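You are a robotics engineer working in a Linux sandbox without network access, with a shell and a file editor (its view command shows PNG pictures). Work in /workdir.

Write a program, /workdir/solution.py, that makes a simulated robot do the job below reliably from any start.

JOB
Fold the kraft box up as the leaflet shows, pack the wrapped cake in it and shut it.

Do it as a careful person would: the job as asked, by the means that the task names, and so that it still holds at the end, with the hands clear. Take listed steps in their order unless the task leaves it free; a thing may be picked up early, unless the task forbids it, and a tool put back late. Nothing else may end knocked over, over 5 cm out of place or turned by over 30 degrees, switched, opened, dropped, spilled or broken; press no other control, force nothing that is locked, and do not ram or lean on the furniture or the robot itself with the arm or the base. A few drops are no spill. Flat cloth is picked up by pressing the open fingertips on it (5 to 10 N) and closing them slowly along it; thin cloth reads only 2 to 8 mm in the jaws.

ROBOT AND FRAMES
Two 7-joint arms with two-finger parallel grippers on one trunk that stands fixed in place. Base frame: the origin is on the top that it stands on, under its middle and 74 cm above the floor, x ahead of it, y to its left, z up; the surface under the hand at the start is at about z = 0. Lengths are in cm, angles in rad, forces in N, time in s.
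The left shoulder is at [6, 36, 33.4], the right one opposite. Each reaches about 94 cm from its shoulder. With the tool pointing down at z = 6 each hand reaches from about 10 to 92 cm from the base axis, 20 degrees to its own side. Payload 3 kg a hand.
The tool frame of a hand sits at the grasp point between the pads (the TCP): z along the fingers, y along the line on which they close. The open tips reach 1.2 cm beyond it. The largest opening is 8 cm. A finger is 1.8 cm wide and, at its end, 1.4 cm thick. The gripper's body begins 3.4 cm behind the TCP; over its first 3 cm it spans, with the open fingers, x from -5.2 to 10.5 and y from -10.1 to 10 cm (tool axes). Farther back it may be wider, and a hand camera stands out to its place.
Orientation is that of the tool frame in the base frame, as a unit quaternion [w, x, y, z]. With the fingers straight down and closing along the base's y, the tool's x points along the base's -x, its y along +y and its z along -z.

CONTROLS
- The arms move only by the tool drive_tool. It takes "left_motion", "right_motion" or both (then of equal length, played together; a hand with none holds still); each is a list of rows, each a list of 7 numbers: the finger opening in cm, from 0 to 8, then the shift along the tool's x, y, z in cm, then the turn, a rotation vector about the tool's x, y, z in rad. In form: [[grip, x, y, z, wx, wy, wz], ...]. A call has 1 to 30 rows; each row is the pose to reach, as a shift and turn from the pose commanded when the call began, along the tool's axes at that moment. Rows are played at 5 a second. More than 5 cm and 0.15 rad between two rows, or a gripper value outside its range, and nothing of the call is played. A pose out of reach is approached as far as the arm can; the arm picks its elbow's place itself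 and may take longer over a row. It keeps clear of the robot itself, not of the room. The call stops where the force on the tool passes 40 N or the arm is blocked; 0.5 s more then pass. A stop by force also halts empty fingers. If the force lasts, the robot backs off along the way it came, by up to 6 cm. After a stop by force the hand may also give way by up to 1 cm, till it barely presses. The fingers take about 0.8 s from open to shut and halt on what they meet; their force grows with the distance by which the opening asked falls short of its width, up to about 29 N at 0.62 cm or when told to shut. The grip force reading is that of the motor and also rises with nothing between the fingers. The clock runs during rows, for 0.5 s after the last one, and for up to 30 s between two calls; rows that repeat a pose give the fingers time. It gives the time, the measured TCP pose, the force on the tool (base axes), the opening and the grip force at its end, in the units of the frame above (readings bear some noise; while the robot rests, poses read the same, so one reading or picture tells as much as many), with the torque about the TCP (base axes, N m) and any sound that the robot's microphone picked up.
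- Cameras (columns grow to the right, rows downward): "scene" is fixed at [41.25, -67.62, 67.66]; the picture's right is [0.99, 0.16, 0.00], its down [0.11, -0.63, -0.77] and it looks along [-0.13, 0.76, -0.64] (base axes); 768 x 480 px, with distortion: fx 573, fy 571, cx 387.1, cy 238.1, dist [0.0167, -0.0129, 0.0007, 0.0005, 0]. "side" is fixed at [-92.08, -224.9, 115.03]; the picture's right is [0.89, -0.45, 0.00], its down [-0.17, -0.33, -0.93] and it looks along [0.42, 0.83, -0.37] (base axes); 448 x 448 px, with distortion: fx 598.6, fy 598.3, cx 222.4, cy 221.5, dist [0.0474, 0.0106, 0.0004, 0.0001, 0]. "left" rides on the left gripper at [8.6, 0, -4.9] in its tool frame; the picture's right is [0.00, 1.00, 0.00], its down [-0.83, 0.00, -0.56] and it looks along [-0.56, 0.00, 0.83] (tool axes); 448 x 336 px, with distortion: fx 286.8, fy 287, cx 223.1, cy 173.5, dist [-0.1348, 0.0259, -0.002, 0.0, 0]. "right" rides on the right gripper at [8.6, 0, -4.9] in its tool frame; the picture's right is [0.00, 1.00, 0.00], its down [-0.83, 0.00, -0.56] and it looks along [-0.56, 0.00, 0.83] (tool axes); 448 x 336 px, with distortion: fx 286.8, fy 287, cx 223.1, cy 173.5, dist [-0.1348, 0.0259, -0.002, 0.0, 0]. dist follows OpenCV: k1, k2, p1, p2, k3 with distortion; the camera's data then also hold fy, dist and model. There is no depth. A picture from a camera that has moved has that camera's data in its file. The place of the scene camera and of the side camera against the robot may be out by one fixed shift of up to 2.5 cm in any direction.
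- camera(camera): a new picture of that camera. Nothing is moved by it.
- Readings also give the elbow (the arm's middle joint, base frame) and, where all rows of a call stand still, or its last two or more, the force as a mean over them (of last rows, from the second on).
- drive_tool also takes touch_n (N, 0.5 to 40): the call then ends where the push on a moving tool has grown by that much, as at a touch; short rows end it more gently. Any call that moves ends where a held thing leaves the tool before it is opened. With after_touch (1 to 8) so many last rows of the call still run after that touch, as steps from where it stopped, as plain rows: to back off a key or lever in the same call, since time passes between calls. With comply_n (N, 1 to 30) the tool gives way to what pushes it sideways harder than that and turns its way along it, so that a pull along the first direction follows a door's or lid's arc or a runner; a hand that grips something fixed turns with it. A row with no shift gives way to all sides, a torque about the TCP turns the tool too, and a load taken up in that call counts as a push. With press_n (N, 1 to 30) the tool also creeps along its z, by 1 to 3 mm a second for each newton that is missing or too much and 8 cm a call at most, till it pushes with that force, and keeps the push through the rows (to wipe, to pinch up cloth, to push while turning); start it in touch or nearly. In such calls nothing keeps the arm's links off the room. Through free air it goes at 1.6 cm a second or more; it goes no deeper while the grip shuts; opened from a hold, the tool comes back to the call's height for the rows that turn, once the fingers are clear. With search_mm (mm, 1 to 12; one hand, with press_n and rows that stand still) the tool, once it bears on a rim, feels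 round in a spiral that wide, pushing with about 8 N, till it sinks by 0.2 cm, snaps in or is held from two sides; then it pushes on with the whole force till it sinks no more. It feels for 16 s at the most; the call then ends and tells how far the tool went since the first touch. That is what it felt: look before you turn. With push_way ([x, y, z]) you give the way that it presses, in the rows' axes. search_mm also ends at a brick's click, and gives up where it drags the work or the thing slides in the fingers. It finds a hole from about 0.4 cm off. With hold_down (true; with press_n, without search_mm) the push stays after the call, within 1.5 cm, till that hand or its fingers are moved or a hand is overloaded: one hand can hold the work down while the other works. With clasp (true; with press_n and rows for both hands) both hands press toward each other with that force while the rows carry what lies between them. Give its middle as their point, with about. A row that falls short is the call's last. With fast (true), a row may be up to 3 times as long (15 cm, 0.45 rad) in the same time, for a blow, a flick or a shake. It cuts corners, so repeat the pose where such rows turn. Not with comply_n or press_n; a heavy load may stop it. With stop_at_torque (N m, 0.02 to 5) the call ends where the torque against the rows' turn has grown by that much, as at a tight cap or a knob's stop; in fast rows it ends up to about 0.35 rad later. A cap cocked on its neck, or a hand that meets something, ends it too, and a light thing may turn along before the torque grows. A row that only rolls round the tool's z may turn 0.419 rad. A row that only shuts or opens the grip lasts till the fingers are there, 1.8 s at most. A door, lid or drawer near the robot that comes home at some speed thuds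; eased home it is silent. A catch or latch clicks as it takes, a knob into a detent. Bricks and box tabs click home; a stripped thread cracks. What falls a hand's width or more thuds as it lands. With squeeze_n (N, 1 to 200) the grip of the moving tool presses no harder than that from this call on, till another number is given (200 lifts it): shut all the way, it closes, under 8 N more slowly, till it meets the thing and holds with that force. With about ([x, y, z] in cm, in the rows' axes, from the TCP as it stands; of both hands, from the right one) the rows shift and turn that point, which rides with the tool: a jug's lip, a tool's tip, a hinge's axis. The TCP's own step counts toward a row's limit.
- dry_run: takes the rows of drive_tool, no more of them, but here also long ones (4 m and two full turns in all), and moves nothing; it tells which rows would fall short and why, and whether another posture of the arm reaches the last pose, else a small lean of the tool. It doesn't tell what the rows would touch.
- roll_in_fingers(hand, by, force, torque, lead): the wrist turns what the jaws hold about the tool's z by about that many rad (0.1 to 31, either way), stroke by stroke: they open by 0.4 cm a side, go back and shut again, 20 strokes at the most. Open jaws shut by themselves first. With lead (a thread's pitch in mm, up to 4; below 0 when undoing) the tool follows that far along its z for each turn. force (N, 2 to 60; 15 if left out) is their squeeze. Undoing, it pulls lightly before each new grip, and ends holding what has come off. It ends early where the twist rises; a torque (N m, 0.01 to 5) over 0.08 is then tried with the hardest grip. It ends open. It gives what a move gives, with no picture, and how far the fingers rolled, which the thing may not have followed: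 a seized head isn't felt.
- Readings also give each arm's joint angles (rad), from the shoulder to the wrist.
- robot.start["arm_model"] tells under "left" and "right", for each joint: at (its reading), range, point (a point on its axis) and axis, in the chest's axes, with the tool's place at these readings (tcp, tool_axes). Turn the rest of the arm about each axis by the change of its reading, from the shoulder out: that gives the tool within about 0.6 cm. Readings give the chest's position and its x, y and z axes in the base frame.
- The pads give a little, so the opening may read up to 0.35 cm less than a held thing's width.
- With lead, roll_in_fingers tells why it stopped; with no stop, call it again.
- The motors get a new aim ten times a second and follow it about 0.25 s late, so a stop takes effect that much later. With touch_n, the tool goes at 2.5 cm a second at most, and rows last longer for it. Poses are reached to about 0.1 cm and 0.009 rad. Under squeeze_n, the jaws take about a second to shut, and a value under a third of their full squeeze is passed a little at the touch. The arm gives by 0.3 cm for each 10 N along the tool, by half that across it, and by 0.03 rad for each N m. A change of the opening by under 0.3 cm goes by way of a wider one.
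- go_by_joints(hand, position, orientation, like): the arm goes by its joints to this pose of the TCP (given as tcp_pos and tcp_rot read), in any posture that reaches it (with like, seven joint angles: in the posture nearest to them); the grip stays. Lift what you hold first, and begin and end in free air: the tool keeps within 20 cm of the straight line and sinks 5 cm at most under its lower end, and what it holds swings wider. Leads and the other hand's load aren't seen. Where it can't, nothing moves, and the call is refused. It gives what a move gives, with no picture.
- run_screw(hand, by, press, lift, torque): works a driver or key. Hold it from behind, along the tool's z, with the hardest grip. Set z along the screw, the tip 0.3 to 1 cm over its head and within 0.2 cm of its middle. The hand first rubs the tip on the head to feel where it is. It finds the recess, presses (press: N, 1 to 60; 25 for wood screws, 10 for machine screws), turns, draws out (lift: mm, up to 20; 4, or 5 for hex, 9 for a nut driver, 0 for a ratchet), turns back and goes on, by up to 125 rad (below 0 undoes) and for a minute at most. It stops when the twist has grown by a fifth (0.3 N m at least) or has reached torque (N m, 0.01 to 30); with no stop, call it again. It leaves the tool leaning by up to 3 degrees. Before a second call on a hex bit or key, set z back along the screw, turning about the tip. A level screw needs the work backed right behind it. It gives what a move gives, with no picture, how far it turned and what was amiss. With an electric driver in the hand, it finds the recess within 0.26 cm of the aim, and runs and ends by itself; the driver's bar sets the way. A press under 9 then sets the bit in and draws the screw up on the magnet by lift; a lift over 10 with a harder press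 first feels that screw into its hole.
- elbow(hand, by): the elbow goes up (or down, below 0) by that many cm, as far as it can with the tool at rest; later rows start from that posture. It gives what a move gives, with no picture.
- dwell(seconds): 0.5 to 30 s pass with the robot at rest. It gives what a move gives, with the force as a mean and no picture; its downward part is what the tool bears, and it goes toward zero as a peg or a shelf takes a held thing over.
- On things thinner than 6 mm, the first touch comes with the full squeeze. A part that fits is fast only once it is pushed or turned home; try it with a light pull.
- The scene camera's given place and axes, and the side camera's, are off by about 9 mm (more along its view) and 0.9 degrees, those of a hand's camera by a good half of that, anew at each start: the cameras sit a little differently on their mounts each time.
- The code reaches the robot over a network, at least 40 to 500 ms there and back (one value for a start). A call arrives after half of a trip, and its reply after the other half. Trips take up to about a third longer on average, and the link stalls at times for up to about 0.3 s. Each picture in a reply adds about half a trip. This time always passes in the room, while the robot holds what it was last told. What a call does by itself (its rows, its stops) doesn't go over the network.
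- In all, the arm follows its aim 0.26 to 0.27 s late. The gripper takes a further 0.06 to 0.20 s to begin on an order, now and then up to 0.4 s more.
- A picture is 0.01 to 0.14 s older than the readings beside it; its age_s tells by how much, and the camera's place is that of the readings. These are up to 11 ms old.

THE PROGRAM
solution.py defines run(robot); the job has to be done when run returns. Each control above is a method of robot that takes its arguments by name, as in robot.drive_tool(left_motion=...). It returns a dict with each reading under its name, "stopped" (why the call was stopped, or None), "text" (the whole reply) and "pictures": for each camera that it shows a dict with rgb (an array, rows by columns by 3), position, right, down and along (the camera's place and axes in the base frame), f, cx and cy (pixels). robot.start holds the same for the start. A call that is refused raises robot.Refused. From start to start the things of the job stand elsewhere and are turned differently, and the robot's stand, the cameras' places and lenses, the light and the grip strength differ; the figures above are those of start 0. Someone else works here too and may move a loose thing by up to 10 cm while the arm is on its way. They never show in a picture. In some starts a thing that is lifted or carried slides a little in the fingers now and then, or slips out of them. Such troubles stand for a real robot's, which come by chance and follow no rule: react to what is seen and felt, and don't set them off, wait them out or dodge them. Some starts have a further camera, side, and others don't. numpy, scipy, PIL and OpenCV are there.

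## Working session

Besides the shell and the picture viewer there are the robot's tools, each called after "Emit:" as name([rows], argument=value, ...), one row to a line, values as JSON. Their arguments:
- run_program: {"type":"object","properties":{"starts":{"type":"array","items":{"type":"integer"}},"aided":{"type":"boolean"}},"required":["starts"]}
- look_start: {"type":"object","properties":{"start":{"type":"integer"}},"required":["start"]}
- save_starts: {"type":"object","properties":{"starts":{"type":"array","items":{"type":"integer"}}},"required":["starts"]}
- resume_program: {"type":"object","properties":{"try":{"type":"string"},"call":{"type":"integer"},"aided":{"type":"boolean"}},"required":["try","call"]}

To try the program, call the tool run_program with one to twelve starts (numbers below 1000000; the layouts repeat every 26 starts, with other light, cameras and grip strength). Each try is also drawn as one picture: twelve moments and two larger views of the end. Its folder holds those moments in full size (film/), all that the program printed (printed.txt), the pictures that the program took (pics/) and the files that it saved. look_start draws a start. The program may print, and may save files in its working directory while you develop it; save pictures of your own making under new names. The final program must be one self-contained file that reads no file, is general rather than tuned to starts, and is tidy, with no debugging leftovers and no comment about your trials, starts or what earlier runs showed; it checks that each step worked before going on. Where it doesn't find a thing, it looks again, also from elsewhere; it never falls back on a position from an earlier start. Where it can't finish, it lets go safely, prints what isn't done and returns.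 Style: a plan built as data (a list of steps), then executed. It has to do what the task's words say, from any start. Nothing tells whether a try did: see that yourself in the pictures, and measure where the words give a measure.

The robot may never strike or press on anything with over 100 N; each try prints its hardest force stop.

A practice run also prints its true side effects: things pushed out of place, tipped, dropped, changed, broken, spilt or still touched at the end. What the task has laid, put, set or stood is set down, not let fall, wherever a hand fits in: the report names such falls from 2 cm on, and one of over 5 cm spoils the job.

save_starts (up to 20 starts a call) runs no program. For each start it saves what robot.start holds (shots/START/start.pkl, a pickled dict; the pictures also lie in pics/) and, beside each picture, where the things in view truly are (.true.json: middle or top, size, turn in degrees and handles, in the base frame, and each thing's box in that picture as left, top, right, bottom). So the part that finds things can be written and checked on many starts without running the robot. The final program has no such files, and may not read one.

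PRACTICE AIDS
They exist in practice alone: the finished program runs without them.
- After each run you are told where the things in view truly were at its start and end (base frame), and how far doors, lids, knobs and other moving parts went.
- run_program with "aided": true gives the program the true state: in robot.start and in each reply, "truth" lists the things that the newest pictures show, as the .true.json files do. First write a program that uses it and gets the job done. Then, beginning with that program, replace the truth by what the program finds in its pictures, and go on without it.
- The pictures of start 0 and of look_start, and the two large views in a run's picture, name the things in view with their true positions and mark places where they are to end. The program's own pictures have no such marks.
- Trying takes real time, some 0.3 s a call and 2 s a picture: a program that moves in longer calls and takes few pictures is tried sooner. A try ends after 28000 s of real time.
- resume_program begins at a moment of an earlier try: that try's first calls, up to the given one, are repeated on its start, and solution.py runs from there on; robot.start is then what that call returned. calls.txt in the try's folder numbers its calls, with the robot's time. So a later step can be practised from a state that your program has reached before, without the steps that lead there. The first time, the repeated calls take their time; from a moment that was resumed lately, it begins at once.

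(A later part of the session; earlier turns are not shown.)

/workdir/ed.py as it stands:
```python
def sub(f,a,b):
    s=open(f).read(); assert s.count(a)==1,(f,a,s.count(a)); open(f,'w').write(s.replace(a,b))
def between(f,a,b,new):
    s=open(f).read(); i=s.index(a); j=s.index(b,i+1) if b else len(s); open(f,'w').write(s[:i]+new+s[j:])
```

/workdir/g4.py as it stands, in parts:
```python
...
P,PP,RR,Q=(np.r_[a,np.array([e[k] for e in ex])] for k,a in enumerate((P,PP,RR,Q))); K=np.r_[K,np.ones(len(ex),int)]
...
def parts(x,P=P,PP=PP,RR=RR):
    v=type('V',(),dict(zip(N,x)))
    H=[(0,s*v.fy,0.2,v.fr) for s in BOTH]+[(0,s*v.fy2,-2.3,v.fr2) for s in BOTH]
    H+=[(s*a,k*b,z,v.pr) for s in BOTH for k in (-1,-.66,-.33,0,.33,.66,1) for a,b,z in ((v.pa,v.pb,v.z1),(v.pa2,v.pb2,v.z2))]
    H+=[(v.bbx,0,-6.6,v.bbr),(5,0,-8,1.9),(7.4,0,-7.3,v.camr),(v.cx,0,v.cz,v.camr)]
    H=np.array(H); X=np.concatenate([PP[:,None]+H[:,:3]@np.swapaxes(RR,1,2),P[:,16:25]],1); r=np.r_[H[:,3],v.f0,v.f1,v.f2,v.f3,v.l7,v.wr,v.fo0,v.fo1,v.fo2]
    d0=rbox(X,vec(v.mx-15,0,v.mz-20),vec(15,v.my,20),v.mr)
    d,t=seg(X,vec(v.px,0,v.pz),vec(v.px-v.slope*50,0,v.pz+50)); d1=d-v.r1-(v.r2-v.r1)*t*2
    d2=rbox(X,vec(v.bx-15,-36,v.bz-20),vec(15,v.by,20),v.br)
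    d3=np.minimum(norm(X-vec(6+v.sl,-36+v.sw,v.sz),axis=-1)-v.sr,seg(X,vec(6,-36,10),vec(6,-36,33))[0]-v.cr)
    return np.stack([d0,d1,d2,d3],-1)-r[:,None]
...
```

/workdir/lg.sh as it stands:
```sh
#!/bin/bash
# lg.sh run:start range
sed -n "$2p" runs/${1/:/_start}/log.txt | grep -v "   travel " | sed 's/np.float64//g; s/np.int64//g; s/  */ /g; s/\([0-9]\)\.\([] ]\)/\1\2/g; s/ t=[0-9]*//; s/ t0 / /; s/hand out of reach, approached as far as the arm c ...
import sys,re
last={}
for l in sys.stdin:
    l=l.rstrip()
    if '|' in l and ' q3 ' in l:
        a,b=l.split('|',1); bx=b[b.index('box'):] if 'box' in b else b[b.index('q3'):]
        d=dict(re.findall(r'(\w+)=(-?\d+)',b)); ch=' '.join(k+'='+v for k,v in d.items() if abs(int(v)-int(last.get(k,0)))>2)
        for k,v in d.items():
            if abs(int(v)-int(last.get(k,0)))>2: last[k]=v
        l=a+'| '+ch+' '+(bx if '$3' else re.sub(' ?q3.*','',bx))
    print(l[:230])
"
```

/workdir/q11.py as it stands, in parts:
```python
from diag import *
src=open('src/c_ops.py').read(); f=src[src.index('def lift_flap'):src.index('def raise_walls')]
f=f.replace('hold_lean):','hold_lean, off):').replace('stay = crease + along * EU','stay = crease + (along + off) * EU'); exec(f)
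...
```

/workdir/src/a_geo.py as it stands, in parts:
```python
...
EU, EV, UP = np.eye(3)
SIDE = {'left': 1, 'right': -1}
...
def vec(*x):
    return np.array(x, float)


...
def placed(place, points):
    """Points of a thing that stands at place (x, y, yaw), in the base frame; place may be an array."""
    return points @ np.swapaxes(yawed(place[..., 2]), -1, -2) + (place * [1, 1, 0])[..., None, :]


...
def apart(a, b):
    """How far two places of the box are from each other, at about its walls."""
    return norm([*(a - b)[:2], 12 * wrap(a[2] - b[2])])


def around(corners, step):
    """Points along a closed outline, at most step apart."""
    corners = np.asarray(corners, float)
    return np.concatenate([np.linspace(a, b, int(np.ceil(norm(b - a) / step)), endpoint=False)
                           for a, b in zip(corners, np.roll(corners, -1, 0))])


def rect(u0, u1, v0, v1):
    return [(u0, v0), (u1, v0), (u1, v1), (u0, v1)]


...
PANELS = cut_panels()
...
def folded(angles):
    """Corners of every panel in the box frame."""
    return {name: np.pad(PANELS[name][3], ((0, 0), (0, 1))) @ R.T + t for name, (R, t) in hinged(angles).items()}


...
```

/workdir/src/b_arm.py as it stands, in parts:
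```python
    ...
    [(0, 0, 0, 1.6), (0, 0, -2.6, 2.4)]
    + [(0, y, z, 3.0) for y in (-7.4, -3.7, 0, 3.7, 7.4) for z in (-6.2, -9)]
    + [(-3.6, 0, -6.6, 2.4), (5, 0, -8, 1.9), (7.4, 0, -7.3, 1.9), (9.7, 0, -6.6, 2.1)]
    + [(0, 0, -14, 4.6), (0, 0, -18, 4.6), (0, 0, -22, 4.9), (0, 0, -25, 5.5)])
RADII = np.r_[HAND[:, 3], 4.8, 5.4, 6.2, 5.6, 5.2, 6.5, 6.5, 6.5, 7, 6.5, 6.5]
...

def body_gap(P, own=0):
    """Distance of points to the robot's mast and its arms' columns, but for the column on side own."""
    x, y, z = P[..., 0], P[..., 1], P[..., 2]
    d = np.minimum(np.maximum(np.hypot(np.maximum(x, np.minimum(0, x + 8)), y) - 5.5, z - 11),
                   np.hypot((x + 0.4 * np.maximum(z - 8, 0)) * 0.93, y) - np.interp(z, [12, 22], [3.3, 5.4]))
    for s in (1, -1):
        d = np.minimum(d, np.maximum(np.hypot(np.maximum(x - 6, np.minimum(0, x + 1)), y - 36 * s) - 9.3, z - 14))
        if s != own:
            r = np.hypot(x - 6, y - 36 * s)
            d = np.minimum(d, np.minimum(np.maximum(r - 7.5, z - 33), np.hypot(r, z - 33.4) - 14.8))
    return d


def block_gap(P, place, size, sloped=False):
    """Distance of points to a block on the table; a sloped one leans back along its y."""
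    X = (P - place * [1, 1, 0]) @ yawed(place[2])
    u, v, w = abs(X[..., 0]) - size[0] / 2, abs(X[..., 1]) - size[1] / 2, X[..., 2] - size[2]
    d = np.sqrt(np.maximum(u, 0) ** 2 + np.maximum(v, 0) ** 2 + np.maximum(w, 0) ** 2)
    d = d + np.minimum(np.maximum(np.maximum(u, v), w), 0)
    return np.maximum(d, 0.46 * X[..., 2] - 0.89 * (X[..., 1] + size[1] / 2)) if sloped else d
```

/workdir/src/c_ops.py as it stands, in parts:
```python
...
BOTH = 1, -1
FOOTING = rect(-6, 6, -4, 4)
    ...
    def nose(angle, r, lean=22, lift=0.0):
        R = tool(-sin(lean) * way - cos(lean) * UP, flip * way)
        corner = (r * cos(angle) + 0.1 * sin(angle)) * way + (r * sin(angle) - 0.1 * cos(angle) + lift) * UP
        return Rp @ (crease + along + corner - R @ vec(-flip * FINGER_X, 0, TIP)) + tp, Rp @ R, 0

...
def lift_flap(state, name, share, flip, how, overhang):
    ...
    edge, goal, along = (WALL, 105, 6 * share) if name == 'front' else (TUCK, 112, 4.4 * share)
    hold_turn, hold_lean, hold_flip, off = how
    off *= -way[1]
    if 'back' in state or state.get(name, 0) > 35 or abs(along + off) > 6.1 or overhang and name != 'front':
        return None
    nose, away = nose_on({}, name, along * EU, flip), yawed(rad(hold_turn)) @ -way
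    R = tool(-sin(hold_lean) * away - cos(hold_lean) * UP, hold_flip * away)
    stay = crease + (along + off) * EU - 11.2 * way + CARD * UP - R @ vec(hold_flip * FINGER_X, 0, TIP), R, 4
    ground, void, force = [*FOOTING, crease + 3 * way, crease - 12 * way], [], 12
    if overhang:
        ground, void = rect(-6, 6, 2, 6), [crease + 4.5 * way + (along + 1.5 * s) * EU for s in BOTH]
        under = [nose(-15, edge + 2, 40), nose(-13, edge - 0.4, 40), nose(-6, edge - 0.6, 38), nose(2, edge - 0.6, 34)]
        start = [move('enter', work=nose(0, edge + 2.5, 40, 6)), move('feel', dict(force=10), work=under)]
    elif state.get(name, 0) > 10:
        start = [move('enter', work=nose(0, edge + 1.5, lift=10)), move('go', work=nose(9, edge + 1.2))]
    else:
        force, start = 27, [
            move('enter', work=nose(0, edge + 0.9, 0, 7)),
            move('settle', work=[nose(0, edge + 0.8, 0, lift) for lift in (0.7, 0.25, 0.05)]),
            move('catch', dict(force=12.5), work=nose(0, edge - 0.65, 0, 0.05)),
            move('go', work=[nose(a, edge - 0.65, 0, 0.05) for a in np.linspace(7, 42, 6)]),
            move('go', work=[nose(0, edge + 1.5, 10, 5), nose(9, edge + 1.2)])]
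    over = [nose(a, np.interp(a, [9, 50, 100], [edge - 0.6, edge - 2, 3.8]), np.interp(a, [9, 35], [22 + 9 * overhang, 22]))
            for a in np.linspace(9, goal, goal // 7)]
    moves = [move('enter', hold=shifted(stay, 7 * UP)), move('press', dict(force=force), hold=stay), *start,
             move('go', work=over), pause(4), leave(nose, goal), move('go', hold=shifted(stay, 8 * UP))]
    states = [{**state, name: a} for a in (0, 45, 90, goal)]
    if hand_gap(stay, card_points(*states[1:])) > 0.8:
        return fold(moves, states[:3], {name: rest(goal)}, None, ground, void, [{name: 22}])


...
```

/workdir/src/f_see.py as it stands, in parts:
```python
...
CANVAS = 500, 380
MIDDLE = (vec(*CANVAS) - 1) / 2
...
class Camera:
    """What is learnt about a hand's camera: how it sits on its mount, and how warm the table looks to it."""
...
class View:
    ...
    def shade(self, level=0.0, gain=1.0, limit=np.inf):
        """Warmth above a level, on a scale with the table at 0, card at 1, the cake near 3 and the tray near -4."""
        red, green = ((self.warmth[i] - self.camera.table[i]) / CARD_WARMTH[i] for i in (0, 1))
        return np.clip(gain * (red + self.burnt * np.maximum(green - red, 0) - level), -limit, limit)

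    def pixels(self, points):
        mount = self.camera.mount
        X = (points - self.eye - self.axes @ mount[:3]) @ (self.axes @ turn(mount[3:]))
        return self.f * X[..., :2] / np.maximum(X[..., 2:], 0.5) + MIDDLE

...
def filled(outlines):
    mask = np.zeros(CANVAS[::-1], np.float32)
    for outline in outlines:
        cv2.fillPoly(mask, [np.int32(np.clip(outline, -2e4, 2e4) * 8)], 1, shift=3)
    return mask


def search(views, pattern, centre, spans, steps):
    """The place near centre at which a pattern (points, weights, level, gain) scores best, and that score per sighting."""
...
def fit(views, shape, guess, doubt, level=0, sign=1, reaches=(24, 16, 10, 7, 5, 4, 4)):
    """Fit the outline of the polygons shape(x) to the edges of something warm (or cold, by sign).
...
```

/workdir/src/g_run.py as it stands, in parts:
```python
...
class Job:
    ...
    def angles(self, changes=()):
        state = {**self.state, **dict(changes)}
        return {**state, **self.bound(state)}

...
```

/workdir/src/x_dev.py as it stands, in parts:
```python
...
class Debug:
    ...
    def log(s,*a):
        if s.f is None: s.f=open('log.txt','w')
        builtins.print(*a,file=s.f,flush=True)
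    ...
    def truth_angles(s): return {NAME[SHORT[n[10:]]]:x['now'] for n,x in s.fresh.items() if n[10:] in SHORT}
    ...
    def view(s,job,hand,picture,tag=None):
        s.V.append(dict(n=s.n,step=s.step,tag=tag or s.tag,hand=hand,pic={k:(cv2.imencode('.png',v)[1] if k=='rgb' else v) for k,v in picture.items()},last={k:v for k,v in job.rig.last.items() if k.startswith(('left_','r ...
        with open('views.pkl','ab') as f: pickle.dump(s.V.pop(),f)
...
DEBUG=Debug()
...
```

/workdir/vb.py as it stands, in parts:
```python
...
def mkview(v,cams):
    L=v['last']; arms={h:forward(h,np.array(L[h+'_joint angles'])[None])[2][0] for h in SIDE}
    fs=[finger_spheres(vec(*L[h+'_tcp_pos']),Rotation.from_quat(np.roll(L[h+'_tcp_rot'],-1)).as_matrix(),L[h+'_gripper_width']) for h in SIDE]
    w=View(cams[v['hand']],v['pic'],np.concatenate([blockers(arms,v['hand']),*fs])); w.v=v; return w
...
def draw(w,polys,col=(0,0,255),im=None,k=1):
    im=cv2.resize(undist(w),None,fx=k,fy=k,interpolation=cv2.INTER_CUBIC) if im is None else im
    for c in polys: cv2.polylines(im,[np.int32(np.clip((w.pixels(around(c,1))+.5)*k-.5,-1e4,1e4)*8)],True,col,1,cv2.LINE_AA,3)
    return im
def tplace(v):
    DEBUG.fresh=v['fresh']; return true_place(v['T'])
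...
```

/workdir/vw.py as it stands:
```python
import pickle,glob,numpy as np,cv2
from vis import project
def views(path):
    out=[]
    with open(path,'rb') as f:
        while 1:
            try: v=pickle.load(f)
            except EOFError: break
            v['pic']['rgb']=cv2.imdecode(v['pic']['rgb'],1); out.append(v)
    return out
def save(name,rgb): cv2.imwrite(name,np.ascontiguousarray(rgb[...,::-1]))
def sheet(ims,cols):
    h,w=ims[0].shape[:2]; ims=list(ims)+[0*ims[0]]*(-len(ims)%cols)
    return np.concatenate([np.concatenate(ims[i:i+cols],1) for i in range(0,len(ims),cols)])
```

View /tmp/a.png

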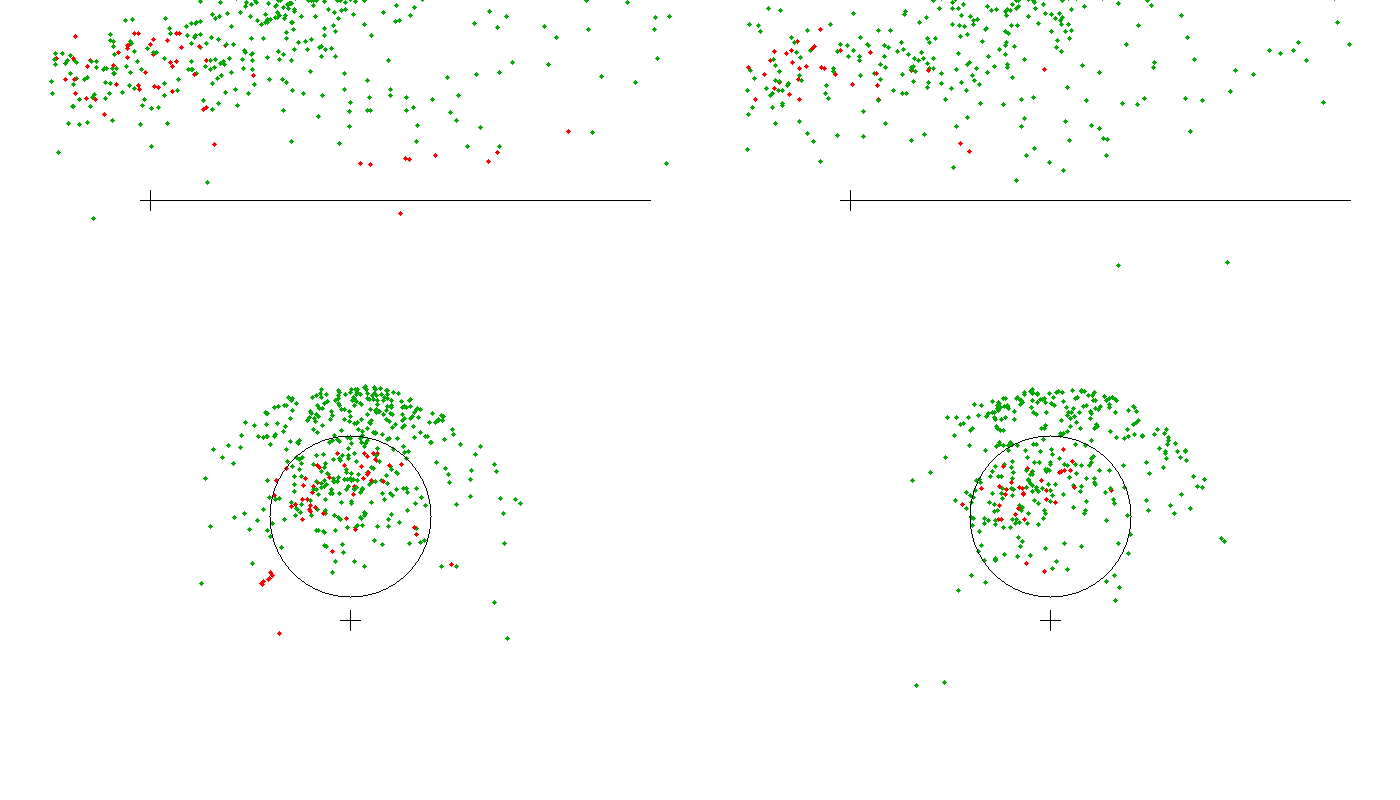

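```bash
cd /workdir && cat > /tmp/e1.py <<'E'
from ed import *
f='src/b_arm.py'
sub(f,"""for z in (-6.2, -9)]
""","""for z in (-6.2, -9)] + [(0, y, -11.6, 3.0) for y in (-6.2, 6.2)]
""")
s=open(f).read(); a=s.index('def body_gap'); b=s.index('def block_gap')
s=s[:a]+'''def body_gap(P, own=0):
    """Distance of points to the robot's mast and columns; an arm, on side own, is kept further off their feet."""
    def post(back, front, side, top, radius):
        return np.sqrt((x - np.clip(x, back, front)) ** 2 + (y - side) ** 2 + np.maximum(z - top, 0) ** 2) - radius

    x, y, z = P[..., 0], P[..., 1], P[..., 2]
    d = np.minimum(post(-8, -0.5, 0, 6.4, 5.6), post(3.2 - 0.4 * z, 0.75 - 0.14 * z, 0, z, np.interp(z, [10, 40], [3.3, 1.6])))
    for s in (1, -1):
        d = np.minimum(d, post(-1, 6, 36 * s, 12, 11.3 if own else 9.3))
        if s != own:
            r = np.hypot(x - 6, y - 36 * s)
            d = np.minimum(d, np.minimum(np.maximum(r - 7.5, z - 33), np.hypot(r, z - 33.4) - 14.8))
    return d


'''+s[b:]
open(f,'w').write(s)
f='src/c_ops.py'
sub(f,"""    ground, void, force = [*FOOTING, crease + 3 * way, crease - 12 * way], [], 12
    if overhang:
        ground, void = rect(-6, 6, 2, 6), [crease + 4.5 * way + (along + 1.5 * s) * EU for s in BOTH]
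""","""    ground, void, force = [*FOOTING, crease + 3 * way, crease - 12 * way], [], 12
    stroke = [(9, edge - 0.6, 22), (40, edge - 1.66, 22), (50, edge - 2, 22), (100, 3.8, 22)]
    if overhang:
        ground, void, force = rect(-6, 6, 2, 6), [crease + 4.5 * way + (along + 1.5 * s) * EU for s in BOTH], 18
        stroke = [(9, edge - 0.6, 36), (40, edge - 0.95, 32), (60, edge - 1.9, 25), (100, 3.8, 22)]
""")
sub(f,"""    over = [nose(a, np.interp(a, [9, 50, 100], [edge - 0.6, edge - 2, 3.8]), np.interp(a, [9, 35], [22 + 9 * overhang, 22]))
            for a in np.linspace(9, goal, goal // 7)]
""","""    angles, *shape = zip(*stroke)
    over = [nose(a, *(np.interp(a, angles, values) for values in shape)) for a in np.linspace(9, goal, goal // 7)]
""")
E
PYTHONPATH=. python3 /tmp/e1.py; cat vb.py | head -30; cat > g9.py <<'E'
from g4 import *
G=(body_gap(P,1)-RADII)[:,:-2]; g=G.min(1); i=G.argmin(1)
for k in (1,2):
  for nm,(a,b) in dict(fing=(0,2),palm=(2,12),back=(12,14),bbcam=(14,18),fl=(18,22),l7=(22,24),fore=(24,40)).items():
    m=(K==k)&(i>=a)&(i<b)
    if m.sum(): print(k,nm,m.sum(),np.percentile(g[m],[2,20,50,80,95,100]).round(1))
print(g[n0:].round(1))
E
sed -i 's/P\[:,16:25\]/P[:,18:27]/' g4.py; python3 g9.py
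```

```text
import sys,time,glob,warnings
from vw import *
warnings.simplefilter('ignore')
exec(''.join(open(f).read() for f in sorted(glob.glob('src/[a-x]_*.py'))).replace('def run(robot)','def _run(robot)'))
np.set_printoptions(suppress=True,precision=2,linewidth=170)
def mkview(v,cams):
    L=v['last']; arms={h:forward(h,np.array(L[h+'_joint angles'])[None])[2][0] for h in SIDE}
    fs=[finger_spheres(vec(*L[h+'_tcp_pos']),Rotation.from_quat(np.roll(L[h+'_tcp_rot'],-1)).as_matrix(),L[h+'_gripper_width']) for h in SIDE]
    w=View(cams[v['hand']],v['pic'],np.concatenate([blockers(arms,v['hand']),*fs])); w.v=v; return w
def undist(w):
    p=w.v['pic']; lens=np.array([[w.f,0,p['cx']],[0,p['fy'],p['cy']],[0,0,1]]); ideal=np.array([[w.f,0,MIDDLE[0]],[0,w.f,MIDDLE[1]],[0,0,1]])
    im=cv2.remap(p['rgb'],*cv2.initUndistortRectifyMap(lens,vec(*p['dist']),None,ideal,CANVAS,cv2.CV_32FC1),cv2.INTER_LINEAR)
    m=np.isnan(w.burnt); im[m]=im[m]*[.6,.6,1]; return im
def draw(w,polys,col=(0,0,255),im=None,k=1):
    im=cv2.resize(undist(w),None,fx=k,fy=k,interpolation=cv2.INTER_CUBIC) if im is None else im
    for c in polys: cv2.polylines(im,[np.int32(np.clip((w.pixels(around(c,1))+.5)*k-.5,-1e4,1e4)*8)],True,col,1,cv2.LINE_AA,3)
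    return im
def tplace(v):
    DEBUG.fresh=v['fresh']; return true_place(v['T'])
def pl(t): return vec(t['centre'][0],t['centre'][1],rad(t['yaw']))
D=vec(1,1,180/np.pi)
25
1 fing 258 [-2.9 -1.8 -0.5  1.   1.8  2.4]
1 palm 722 [-1.8 -1.2 -0.7 -0.3  0.8  3. ]
1 back 12 [-2.8 -1.9 -0.6 -0.   0.1  0.3]
1 bbcam 189 [-2.4 -1.9 -1.6 -1.2 -0.2  2.3]
1 fl 272 [-2.9 -2.6 -2.4 -2.  -1.2  0.5]
1 l7 10 [-3.3 -1.4 -0.9 -0.5  0.2  0.8]
1 fore 515 [-6.5 -3.8 -2.4 -1.4 -0.7  1.7]
2 palm 205 [-3.8 -2.1 -1.2 -0.5  0.1  0.8]
2 back 135 [-4.1 -2.5 -1.6 -0.9 -0.4  0.5]
2 bbcam 52 [-3.8 -2.8 -1.9 -1.1 -0.1  0.5]
2 fl 542 [-3.9 -2.2 -1.3 -0.8 -0.3  0.7]
2 fore 83 [-7.9 -5.8 -4.1 -2.  -1.3  0.2]
[-1.9 -1.2 -0.1 -1.5 -0.3 -0.6 -1.   3.  -1.5 -1.4 -1.5 -1.5 -1.4 -1.4 -1.7 -0.7 -1.2 -0.9 -0.9 -0.4 -0.6 -0.5 -0.4 -0.5 -0.6]
```

```bash
cd /workdir && sed -i 's/np.interp(z, \[10, 40\], \[3.3, 1.6\])/np.interp(z, [10, 32], [3.3, 1.1])/' src/b_arm.py && python3 g9.py | head -8; cat feas.py | head -30; (python3 chain.py 7 24 16 2 0 > c_c.txt 2>&1 &) ; (python3 chain.py 7 10 11 22 20 > c_d.txt 2>&1 &) ; cat q36.py q39.py; ./lg.sh 070:88 1,60 | cut -c1-220
```

```text
25
1 fing 281 [-2.9 -1.7 -0.4  1.1  1.9  2.7]
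1 palm 779 [-1.7 -1.  -0.5 -0.1  1.   3.1]
1 back 14 [-2.8 -1.7 -0.9 -0.1  0.6  1.1]
1 bbcam 204 [-2.4 -1.7 -1.3 -0.9  0.1  1.7]
1 fl 256 [-2.7 -1.9 -1.7 -1.4 -1.   1.5]
1 l7 5 [-2.7 -1.6  0.   0.1  0.3  0.4]
1 fore 439 [-6.  -3.3 -2.  -1.  -0.2  1.7]
import sys,time,pickle
exec(''.join(open(f'src/{f}.py').read() for f in('a_geo','b_arm','c_ops','d_plan')))
s=open('src/g_run.py').read(); exec(s[s.index('TUCK_HOLDS ='):])
L=pickle.load(open('lay.pkl','rb'))
def pl(t): return vec(t[0][0],t[0][1],rad(t[2]))
def room_of(s):
    l=L[s]; b=pl(l['kraft box']); c=pl(l['wrapped cake'])
    if 'box leaflet' in l: lf=pl(l['box leaflet']); back=placed(lf,np.pad(rect(-21,21,-9.65,9.65),((0,0),(0,1))))[:,0].max(); e=(back-78,back); lo,hi=-85,back
    else: lf=vec(b[0]-44,b[1],rad(90)); e=(-42,{10:29,8:35,15:35,20:35}.get(s,31)); lo,hi=lf[0]-10,85
    return Room((lo,-max(67,-c[1]+16)),(hi,max(67,c[1]+16)),e,{'leaflet':(lf,LEAFLET),'tray':(c,TRAY),'cake':(c,CAKE+TRAY_FLOOR*UP)}),b
if __name__=='__main__':
  N=int(sys.argv[1])
  for s in map(int,sys.argv[2:]):
    room,place=room_of(s); state={}; held=None; print('==',s,place[:2],np.degrees(place[2]).round())
    for b,*ch in PLAN[:N]:
        t=time.time(); r=Routes(room,place,state,held); t1=time.time(); jobs=variants(b,state,*ch); name=b.__name__
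        try: job,w,legs,place,spare=choose(r,jobs)
        except Failed: print(name,'NONE',np.isfinite(r.cost[0]).sum()); job=jobs[0]; state={**state,**job['after']}; held=None; continue
        print('%-10s %-5s %s spare %.1f'%(name,w,np.r_[place[:2],np.degrees(wrap(place[2]))].round(),spare),job['choice'],[(g[0][0]+str(g[1][0])[0],*g[1][1:],len(p)) for g,p in legs],'%.0f+%.0fs'%(t1-t,time.time()-t1),flush=True)
        state={**state,**job['after']}; held=(OTHER[w],job['grasp']) if job['grasp'] else None
from vb import *
# refit all find/glance/calib views with the present vision code; compare with the truth
DEBUG.log=lambda *a:None
def table(cams,S):
    strip=np.array([(x,y,0) for x in range(0,25,2) for y in range(-64,65,2)])
    for h in SIDE:
        if hasattr(cams[h],'learn_table'): cams[h].learn_table([w for w in S if w.camera is cams[h]],strip)
        else: cams[h].table=np.nanpercentile([w.at(w.warmth,strip) for w in S if w.camera is cams[h]],35)
for r in sys.argv[1:]:
    V=views('runs/%s/views.pkl'%r.replace(':','_start')); cams={h:Camera() for h in SIDE}
    S=[mkview(v,cams) for v in V if v['tag']=='survey'][:8]; table(cams,S)
    place,sure=search(S,card_pattern({}),vec(12,0,0),(24,36,np.pi),(3,3,rad(12)))
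    room=map_room(S,placed(place,card_pattern({})[0]))
    print(r,'sure %.2f'%sure,place*D,room and (room.low.round(),room.high.round(),np.round(room.edges),{k:(p*D).round().tolist() for k,(p,_) in room.things.items()}))
    C=[mkview(v,cams) for v in V if v['tag']=='calib'][:6]
    if not C: continue
    place,q=calibrate(C,list(cams.values()),place); print('   calib %.2f'%q,(place-tplace(C[-1].v))*D)
    rows={h:[] for h in SIDE}
    for v in [v for v in V if v['tag'] in('find','glance') and 'kraft box' in v['fresh']][::2]:
        t=tplace(v); ang={**v['angles'],**{n:a for n,a in DEBUG.truth_angles().items() if abs(a-v['angles'].get(n,0))>25}}
        f=fit_box([mkview(v,cams)],t+vec(.5,-.4,.02),ang); rows[v['hand']].append((apart(f['place'],t),f['agreement']))
    for h in SIDE:
        a=np.array(rows[h]); print('   ',h,len(a),'err',np.percentile(a[:,0],[50,90,100]),'agree',np.percentile(a[:,1],[0,10,50]))
from vb import *
import pickle
f=open(glob.glob('runs/%s*/views.pkl'%sys.argv[1].replace(':','_start'))[0],'rb')
while True:
    try: v=pickle.load(f)
    except EOFError: break
    if int(sys.argv[2])<=v['n']<=int(sys.argv[3]):
        T=v['fresh']; b=T.get('kraft box'); print(v['n'],v['tag'],v['hand'],b and (b['centre'],b['yaw'],b.get('tilt')),(v['place']*[1,1,57.3]).round(1),{k[10:]:x['now'] for k,x in T.items() if 'now' in x and abs(x['now'])>2})
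 refused go_by_joints it found no way there; nothing moved
 tray 0.67 [ 0.6 19.8 64.1]
 map_room leaflet 0.57
 calib 0.92 [0.07 0.01 0.26]
 tray 0.75 [ 0.2 20.2 65.3]
 map_room leaflet 0.61
room [ -52 -103] [ 85 106] [-52 26] {'leaflet': [-41.6, -6.6, 88.1], 'tray': [0.2, 20.0, 64.5], 'cake': [0.2, 20.0, 64.5], 0: [0.0, 55.5, 0.0]}
CK 56 lift_flap {}
== right ('front', 0.5, 1, (0, 10, 1, 0), True) spare 1.0 [(('left', (0, 0, 0)), array([ 22., -19., 87]))]
 tray 0.71 [ 0 20.6 62.3]
 cake 0.91 [ 0.08 0.06 -0.13]
 fits glance *15.41/0.68 sd 0.55 err [-0.01 -0.02 -0.58]
 fits find *5.30/0.92 sd 0.20 err [ 0.11 -0.06 0.22]
 ?? arms 15.9 23/30 | l body 2.6 #22 at [ 4 -11 25] q [ 1.23 0.55 0.24 2.28 0.35 0.39 -0.51] | r body 16.8 #28 at [-12 -28 60] q [-0.43 -0.89 0 2.75 -0 1.28 -0.43]
 fits find *5.74/0.94 sd 0.18 err [ 0.09 -0.1 -0.56]
 room here 0.7
 fits glance *14.04/0.52 sd 0.60 err [ 0.31 -0.35 -0.11]
 fits find *5.52/0.94 sd 0.18 err [-0.02 0.08 -0.59]
 93 enter l [3 4.6 8.5] F [-1 0 -0] g=4.01 |  box [-0 0.1 -0.2]
 ?? arms 15.2 19/30 | l body 0.6 #22 at [ 6 -6 21] q [ 1.56 0.56 -0.18 2.28 -0.28 0.28 1.62] | r body 16.8 #28 at [-12 -28 60] q [-0.43 -0.89 0 2.75 -0 1.28 -0.43]
 96 press l [3 4.4 1.6] F [ 4 -1 10] g=4.00 |  box [-0 0.1 -0.2]
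 fits glance *3.03/0.78 sd 0.64 err [ 0.16 -0.04 0.18]
 99 enter r [ 2.9 -17.2 6.3] F [ 0 -1 0] g=0.01 |  box [ 0.2 -0 0.2]
100 feel r [ 2.9 -14.3 0.8] F [ 1 -0 -0] g=0.01 | F=6 box [ 0.2 -0 -0.2]
101 go r [ 2.9 -6.5 4.5] F [-1 -2 -1] g=0.01 | F=102 box [ 0.2 -0.1 -0.2]
102 wait r [ 2.9 -6.6 4.5] F [-1 -1 0] g=0.01 |  box [ 0.2 -0.1 -0.2]
103 go r [ 2.8 -14.9 9.1] F [-1 -1 0] g=0.01 | F=57 box [ 0.2 -0.1 -0.2]
104 go l [3 4.5 9 ] F [0 0 1] g=3.98 |  box [ 0.2 -0.1 -0.2]
```

```bash
cd /workdir && ./lg.sh 070:88 28,60 | cut -c1-200 | head -30; ./lg.sh 070:100 1,50 | grep -n "fits find\|FAILED\|CK\|==" | cut -c1-200 | head -20; cat > q41.py <<'E'
from vb import *
# q41 run n0 n1 : show views with fit of the true angles and shade
r=sys.argv[1]; V=[v for v in views('runs/%s/views.pkl'%r.replace(':','_start')) if int(sys.argv[2])<=v['n']<=int(sys.argv[3])]
ims=[]
for v in V[:3]:
    cams={h:Camera() for h in SIDE}
    for h in SIDE: cams[h].__dict__.update(v['cams'][h])
    w=mkview(v,cams); t=tplace(v); ang={**v['angles'],**DEBUG.truth_angles()}
    ims.append(np.hstack([draw(w,[placed(t,c) for c in folded(ang).values()]),cv2.cvtColor(np.uint8(np.nan_to_num(np.clip(w.shade()*100+80,0,255))),cv2.COLOR_GRAY2RGB)]))
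    print(v['n'],v['tag'],{k:round(a) for k,a in ang.items() if abs(a)>2})
cv2.imwrite('/tmp/a.png',np.vstack(ims)[...,::-1])
E
python3 q41.py 070:88 105 118
```

```text
room [ -52 -103] [ 85 106] [-52 26] {'leaflet': [-41.6, -6.6, 88.1], 'tray': [0.2, 20.0, 64.5], 'cake': [0.2, 20.0, 64.5], 0: [0.0, 55.5, 0.0]}
CK 56 lift_flap {}
== right ('front', 0.5, 1, (0, 10, 1, 0), True) spare 1.0 [(('left', (0, 0, 0)), array([ 22., -19., 87]))]
 tray 0.71 [ 0 20.6 62.3]
 cake 0.91 [ 0.08 0.06 -0.13]
 fits glance *15.41/0.68 sd 0.55 err [-0.01 -0.02 -0.58]
 fits find *5.30/0.92 sd 0.20 err [ 0.11 -0.06 0.22]
 ?? arms 15.9 23/30 | l body 2.6 #22 at [ 4 -11 25] q [ 1.23 0.55 0.24 2.28 0.35 0.39 -0.51] | r body 16.8 #28 at [-12 -28 60] q [-0.43 -0.89 0 2.75 -0 1.28 -0.43]
 fits find *5.74/0.94 sd 0.18 err [ 0.09 -0.1 -0.56]
 room here 0.7
 fits glance *14.04/0.52 sd 0.60 err [ 0.31 -0.35 -0.11]
 fits find *5.52/0.94 sd 0.18 err [-0.02 0.08 -0.59]
 93 enter l [3 4.6 8.5] F [-1 0 -0] g=4.01 |  box [-0 0.1 -0.2]
 ?? arms 15.2 19/30 | l body 0.6 #22 at [ 6 -6 21] q [ 1.56 0.56 -0.18 2.28 -0.28 0.28 1.62] | r body 16.8 #28 at [-12 -28 60] q [-0.43 -0.89 0 2.75 -0 1.28 -0.43]
 96 press l [3 4.4 1.6] F [ 4 -1 10] g=4.00 |  box [-0 0.1 -0.2]
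 fits glance *3.03/0.78 sd 0.64 err [ 0.16 -0.04 0.18]
 99 enter r [ 2.9 -17.2 6.3] F [ 0 -1 0] g=0.01 |  box [ 0.2 -0 0.2]
100 feel r [ 2.9 -14.3 0.8] F [ 1 -0 -0] g=0.01 | F=6 box [ 0.2 -0 -0.2]
101 go r [ 2.9 -6.5 4.5] F [-1 -2 -1] g=0.01 | F=102 box [ 0.2 -0.1 -0.2]
102 wait r [ 2.9 -6.6 4.5] F [-1 -1 0] g=0.01 |  box [ 0.2 -0.1 -0.2]
103 go r [ 2.8 -14.9 9.1] F [-1 -1 0] g=0.01 | F=57 box [ 0.2 -0.1 -0.2]
104 go l [3 4.5 9 ] F [0 0 1] g=3.98 |  box [ 0.2 -0.1 -0.2]
7:CK 56 lift_flap {}
8:== left ('front', -1, 1, (30, 40, -1, 0), True) spare 1.5 [(('left', (-12, 0, 270)), array([ 23., 8., 100]))]
13: fits find *5.02/0.85 sd 0.25 err [-0.06 -0.13 0.43]
16: fits find *5.31/0.93 sd 0.16 err [-0.04 -0.02 0.07]
107 find {'front': 57}
111 find {'front': 57}
113 tray {'front': 57}
```

View /tmp/a.png

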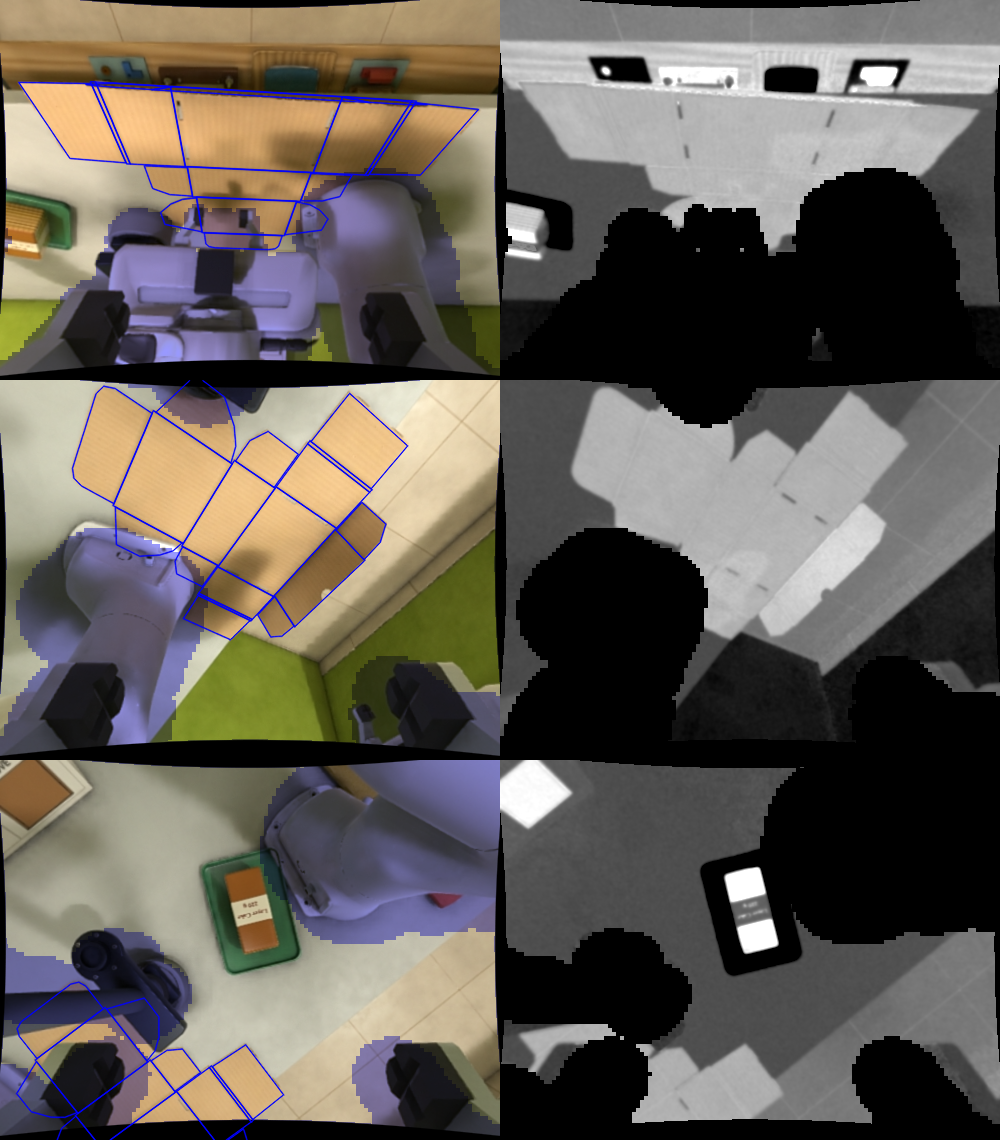

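```bash
cd /workdir && cat > q42.py <<'E'
from vb import *
import pickle
DEBUG.log=lambda *a:None
def fit_box2(views, place, angles, doubt=(1.5, 1.5, 0.07)):
    names = list(PANELS)[1:]
    loose = [10 if name in angles and name[0] not in ('outer', 'top', 'inner') else 2 for name in names]
    def shape(x):
        return [placed(x[:3], corners) for corners in folded(dict(zip(names, x[3:]))).values()]
    x, spread, agreement = fit(views, shape, np.r_[place, [angles.get(name, 0) for name in names]], np.r_[doubt, loose])
    covered = sum(np.nansum(view.weigh(view.shade(0.62, 5, 1)) * filled([view.pixels(around(c, 1)) for c in shape(x)])) for view in views)
    return dict(score=covered / 1e4 + agreement, agreement=agreement, place=x[:3], spread=spread[:3] @ [1, 1, 12], angles=dict(zip(names, x[3:])))
for d in sorted(glob.glob('runs/070_*')):
    L=open(d+'/log.txt').read()
    if ', True) spare' not in L: continue
    edge=float(re.search(r'\] \[ *(\S+) +(\S+?)\.?\] \{',L)[2])
    V=[v for v in views(d+'/views.pkl') if v['tag']=='find' and 'kraft box' in v['fresh']]
    sel=[]
    for v in V:
        t=tplace(v); a=DEBUG.truth_angles()
        if placed(t,vec(0,-11,0)[None])[0,0]>edge and a.get('back',0)<5 and not v['held']: sel.append((v,t,a))
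    flat=[s for s in sel if s[2].get('front',0)<10][-1:]; up=[s for s in sel if s[2].get('front',0)>30][:2]
    for v,t,a in flat+up:
        cams={h:Camera() for h in SIDE}
        for h in SIDE: cams[h].__dict__.update(v['cams'][h])
        out=[]
        for mode in (0,1,2):
            w=mkview(v,cams)
            pix=np.stack(np.meshgrid(*(np.arange(n) for n in CANVAS)),-1); rays=np.dstack([(pix-MIDDLE)/w.f,np.ones(pix.shape[:2])])@w.axes.T
            off=(w.eye+rays*w.eye[2]/np.maximum(-rays[...,2:],0.1))[...,0]>edge-0.5
            w.weigh=(lambda s:s) if mode==0 else (lambda s:np.where(off,np.minimum(s,0),s))
            if mode==2: w.warmth[:,off]=np.nan
            base={k:x for k,x in a.items() if k!='front' and abs(x)>20}
            fs=[fit_box2([w],t+vec(.2,-.2,.005),{**base,**o}) for o in ({'front':59},{},{'front':22})]
            out.append(' '.join('%+.2f/%.2f/%2.0f'%(f['score']-fs[0]['score'],f['agreement'],f['angles']['front']) for f in fs)+' e%.1f'%apart(fs[0 if a.get('front',0)>30 else 1]['place'],t))
        print(d[-3:],v['n'],'%2.0f'%a.get('front',0),' | '.join(out),flush=True)
E
python3 q42.py; cat c_c.txt c_d.txt | cut -c1-200 | grep -v "spare [12]\.[3-9]\|spare [2-9]"
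```

```text
100 80  0 +0.00/0.86/52 +0.10/0.93/ 0 +0.11/0.94/ 1 e0.1 | +0.00/0.86/52 +0.10/0.93/ 0 +0.11/0.94/ 1 e0.1 | +0.00/0.96/59 +0.01/0.96/-0 +0.00/0.96/22 e0.0
100 97 54 +0.00/0.82/54 +0.04/0.72/ 0 +0.17/0.76/25 e0.3 | +0.00/0.82/54 -0.84/0.72/ 0 -0.54/0.76/25 e0.3 | +0.00/0.96/54 -0.18/0.93/ 0 -0.19/0.93/22 e0.3
100 99 54 +0.00/0.91/54 -0.57/0.70/ 0 -0.40/0.71/23 e0.3 | +0.00/0.91/54 -0.68/0.70/ 0 -0.51/0.71/23 e0.3 | +0.00/0.96/54 -0.06/0.94/ 0 -0.06/0.93/22 e0.2
101 72  0 +0.00/0.75/59 +0.94/0.95/ 0 +0.94/0.95/ 7 e0.1 | +0.00/0.75/59 +0.22/0.95/ 0 +0.22/0.95/ 7 e0.1 | +0.00/0.89/59 +0.10/0.97/-0 +0.08/0.95/21 e0.1
101 94 55 +0.00/0.84/54 -0.74/0.70/-0 -0.55/0.72/20 e0.2 | +0.00/0.84/54 -1.45/0.70/-0 -1.12/0.72/20 e0.2 | +0.00/0.97/54 -0.26/0.92/ 0 -0.31/0.90/22 e0.2
103 122  0 +0.00/0.56/58 +1.48/0.79/-0 +1.49/0.80/ 1 e0.1 | +0.00/0.56/58 +0.37/0.79/-0 +0.38/0.80/ 1 e0.1 | +0.00/0.71/58 +0.38/0.95/ 0 +0.34/0.92/21 e0.1
103 140 54 +0.00/0.71/57 -0.06/0.70/-0 -0.15/0.67/18 e0.6 | +0.00/0.71/57 -0.87/0.70/-0 -0.82/0.67/18 e0.6 | +0.00/0.91/57 -0.20/0.85/ 0 -0.25/0.83/22 e0.6
103 159 53 +0.00/0.95/53 -0.99/0.86/ 0 -1.00/0.87/23 e0.1 | +0.00/0.95/53 -0.94/0.86/ 0 -0.97/0.87/23 e0.1 | +0.00/0.96/53 -0.29/0.91/ 0 -0.28/0.92/22 e0.1
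t80 97  0 +0.00/0.87/61 +0.09/0.94/-0 +0.10/0.95/ 0 e0.1 | +0.00/0.87/61 +0.09/0.94/-0 +0.10/0.95/ 0 e0.1 | +0.00/0.93/59 +0.06/0.97/-0 +0.04/0.95/21 e0.1
t80 115 31 +0.00/0.48/54 +0.43/0.71/ 0 +0.88/0.90/31 e0.2 | +0.00/0.48/54 -0.00/0.71/ 0 +0.55/0.90/31 e0.2 | +0.00/0.61/53 +0.42/0.92/ 0 +0.49/0.96/30 e0.1
t80 125 31 +0.00/0.94/44 -0.22/0.79/ 0 +0.01/0.94/23 e0.1 | +0.00/0.94/44 -0.14/0.79/ 0 +0.00/0.94/23 e0.1 | +0.00/0.93/58 +0.02/0.94/ 0 +0.04/0.96/23 e0.1
t85 116  0 +0.00/0.85/56 -0.09/0.78/ 0 +0.11/0.93/13 e0.1 | +0.00/0.85/56 -0.05/0.78/ 0 +0.10/0.93/13 e0.1 | +0.00/0.94/59 -0.00/0.94/ 0 +0.00/0.94/22 e0.1
t85 141 56 +0.00/0.95/57 -0.13/0.86/ 0 -0.11/0.88/ 3 e0.1 | +0.00/0.95/57 -0.10/0.86/ 0 -0.09/0.88/ 3 e0.1 | +0.00/0.94/59 +0.00/0.94/ 0 -0.00/0.94/22 e0.1
t88 91  0 +0.00/0.86/40 +0.10/0.94/ 1 +0.10/0.94/ 4 e0.1 | +0.00/0.86/40 +0.10/0.94/ 1 +0.10/0.94/ 4 e0.1 | +0.00/0.94/59 +0.00/0.94/ 0 +0.00/0.94/22 e0.2
t88 107 57 +0.00/0.80/55 -0.04/0.59/ 0 +0.48/0.70/28 e0.2 | +0.00/0.80/55 -1.10/0.59/ 0 -0.48/0.70/28 e0.2 | +0.00/0.91/59 +0.00/0.91/ 0 +0.00/0.91/22 e0.1
t88 111 57 +0.00/0.93/57 -0.29/0.74/ 0 -0.09/0.87/17 e0.2 | +0.00/0.93/57 -0.20/0.74/ 0 -0.07/0.87/17 e0.2 | +0.00/0.92/59 +0.00/0.92/ 0 +0.00/0.92/22 e0.2
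t89 77  0 +0.00/0.84/64 +0.16/0.94/-0 +0.16/0.95/ 0 e0.3 | +0.00/0.84/64 +0.14/0.94/-0 +0.14/0.95/ 0 e0.3 | +0.00/0.96/59 -0.00/0.96/-0 -0.00/0.96/22 e0.3
t89 97 56 +0.00/0.78/54 -0.27/0.66/ 0 +0.00/0.67/26 e0.2 | +0.00/0.78/54 -1.20/0.66/ 0 -0.74/0.67/26 e0.2 | +0.00/0.95/54 -0.17/0.90/ 0 -0.18/0.90/22 e0.1
t89 101 56 +0.00/0.96/58 -0.13/0.86/ 1 -0.12/0.87/ 4 e0.3 | +0.00/0.96/58 -0.10/0.86/ 1 -0.09/0.87/ 4 e0.3 | +0.00/0.95/59 -0.01/0.95/ 0 -0.00/0.95/22 e0.3
t90 83  0 +0.00/0.91/34 +0.05/0.94/-0 -0.01/0.90/25 e0.2 | +0.00/0.91/34 +0.04/0.94/-0 -0.02/0.90/25 e0.2 | +0.00/0.91/60 +0.06/0.95/-0 +0.05/0.95/21 e0.2
t90 101 55 +0.00/0.95/55 -0.91/0.72/ 0 -0.73/0.72/22 e0.3 | +0.00/0.95/55 -0.90/0.72/ 0 -0.73/0.72/22 e0.3 | +0.00/0.94/55 -0.17/0.89/ 0 -0.16/0.89/22 e0.2
t95 113  0 +0.00/0.87/54 +0.09/0.94/-0 +0.09/0.94/ 1 e0.1 | +0.00/0.87/54 +0.09/0.94/-0 +0.09/0.94/ 1 e0.1 | +0.00/0.88/57 +0.10/0.95/-0 -0.01/0.87/21 e0.1
t95 130 56 +0.00/0.97/54 -2.26/0.68/ 0 -1.69/0.69/22 e0.1 | +0.00/0.97/54 -2.26/0.68/ 0 -1.69/0.69/22 e0.1 | +0.00/0.96/54 -1.20/0.80/ 0 -1.00/0.78/22 e0.1
t95 152 56 +0.00/0.94/56 -1.51/0.82/ 0 -1.57/0.80/22 e0.1 | +0.00/0.94/56 -1.51/0.82/ 0 -1.58/0.80/22 e0.1 | +0.00/0.94/56 -0.94/0.85/ 0 -1.00/0.82/22 e0.1
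== 24 [ 2.2 19.7] -118.0
lift_flap NONE 48 
      -0.9 [  -4.   16. -118.] right ('tuck', 1, 1, (-30, 40, -1, 3.5), False) {'hold q4': -0.9, 'hold body10': -0.7}
      -1.0 [  -2.   14. -118.] right ('tuck', -0.5, -1, (0, 25, -1, 0), False) {'arms': -4.6} least 0.3 card 3.9
lift_flap NONE 683 
      -1.0 [ -4.  18. -98.] left ('front', 1, -1, (30, 40, -1, 0), False) {'arms': -2.0, 'work q1': -1.0}
      -1.3 [ 12.  18. -18.] left ('front', 1, -1, (-30, 10, -1, 0), False) {'arms': -9.0} least 0.3 card 4.6
raise_walls left  [  34.  -22. -158.] spare 0.4 ((0, 0, 1), 3.5, 1) [('rt', 37)] {'card/things': 0.4, 'hold things': 0.5}
turn_ear   left  [  32.  -30. -148.] spare 0.9 ((0, 0, 1), 'back', -1, 1) [('rt', 5)] {'work things': 0.9, 'arms': 0.9}
turn_ear   left  [  34.  -20. -178.] spare 0.7 ((0, 0, 1), 'front', 1, -1) [('rt', 10)] {'card/things': 0.7}
turn_ear   left  [ 32. -14. 162.] spare 0.8 ((-1, 25, -1), 'back', 1, 1) [('rt', 3), ('rt', 7)] {'work body12': 0.8, 'card/things': 1.3, 'work body2': 1.6}
roll_side  right [ 14.  -2. -28.] spare 1.0 ((1, 25, -1), 1, 1) [('rt', 3), ('lf', 14), ('rf', 25), ('lf', 16), ('rf', 5), ('lt', 1)] {'card/body': 1.0, 'card/things': 1.4, 'work things': 1.8, 'arms':
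== 10 [  9.9 -14.8] 87.0
lift_flap  right [  20.  -21. -163.] spare 0.2 ('tuck', -1, 1, (0, 40, -1, 0), False) [('lf', 23)] {'arms': 0.2, 'work things': 0.3, 'hold body10': 0.4, 'table': 0.8, 'work q4': 0.9}
takes 13 cpu 72
== 11 [  8.7 -18.4] 98.0
```

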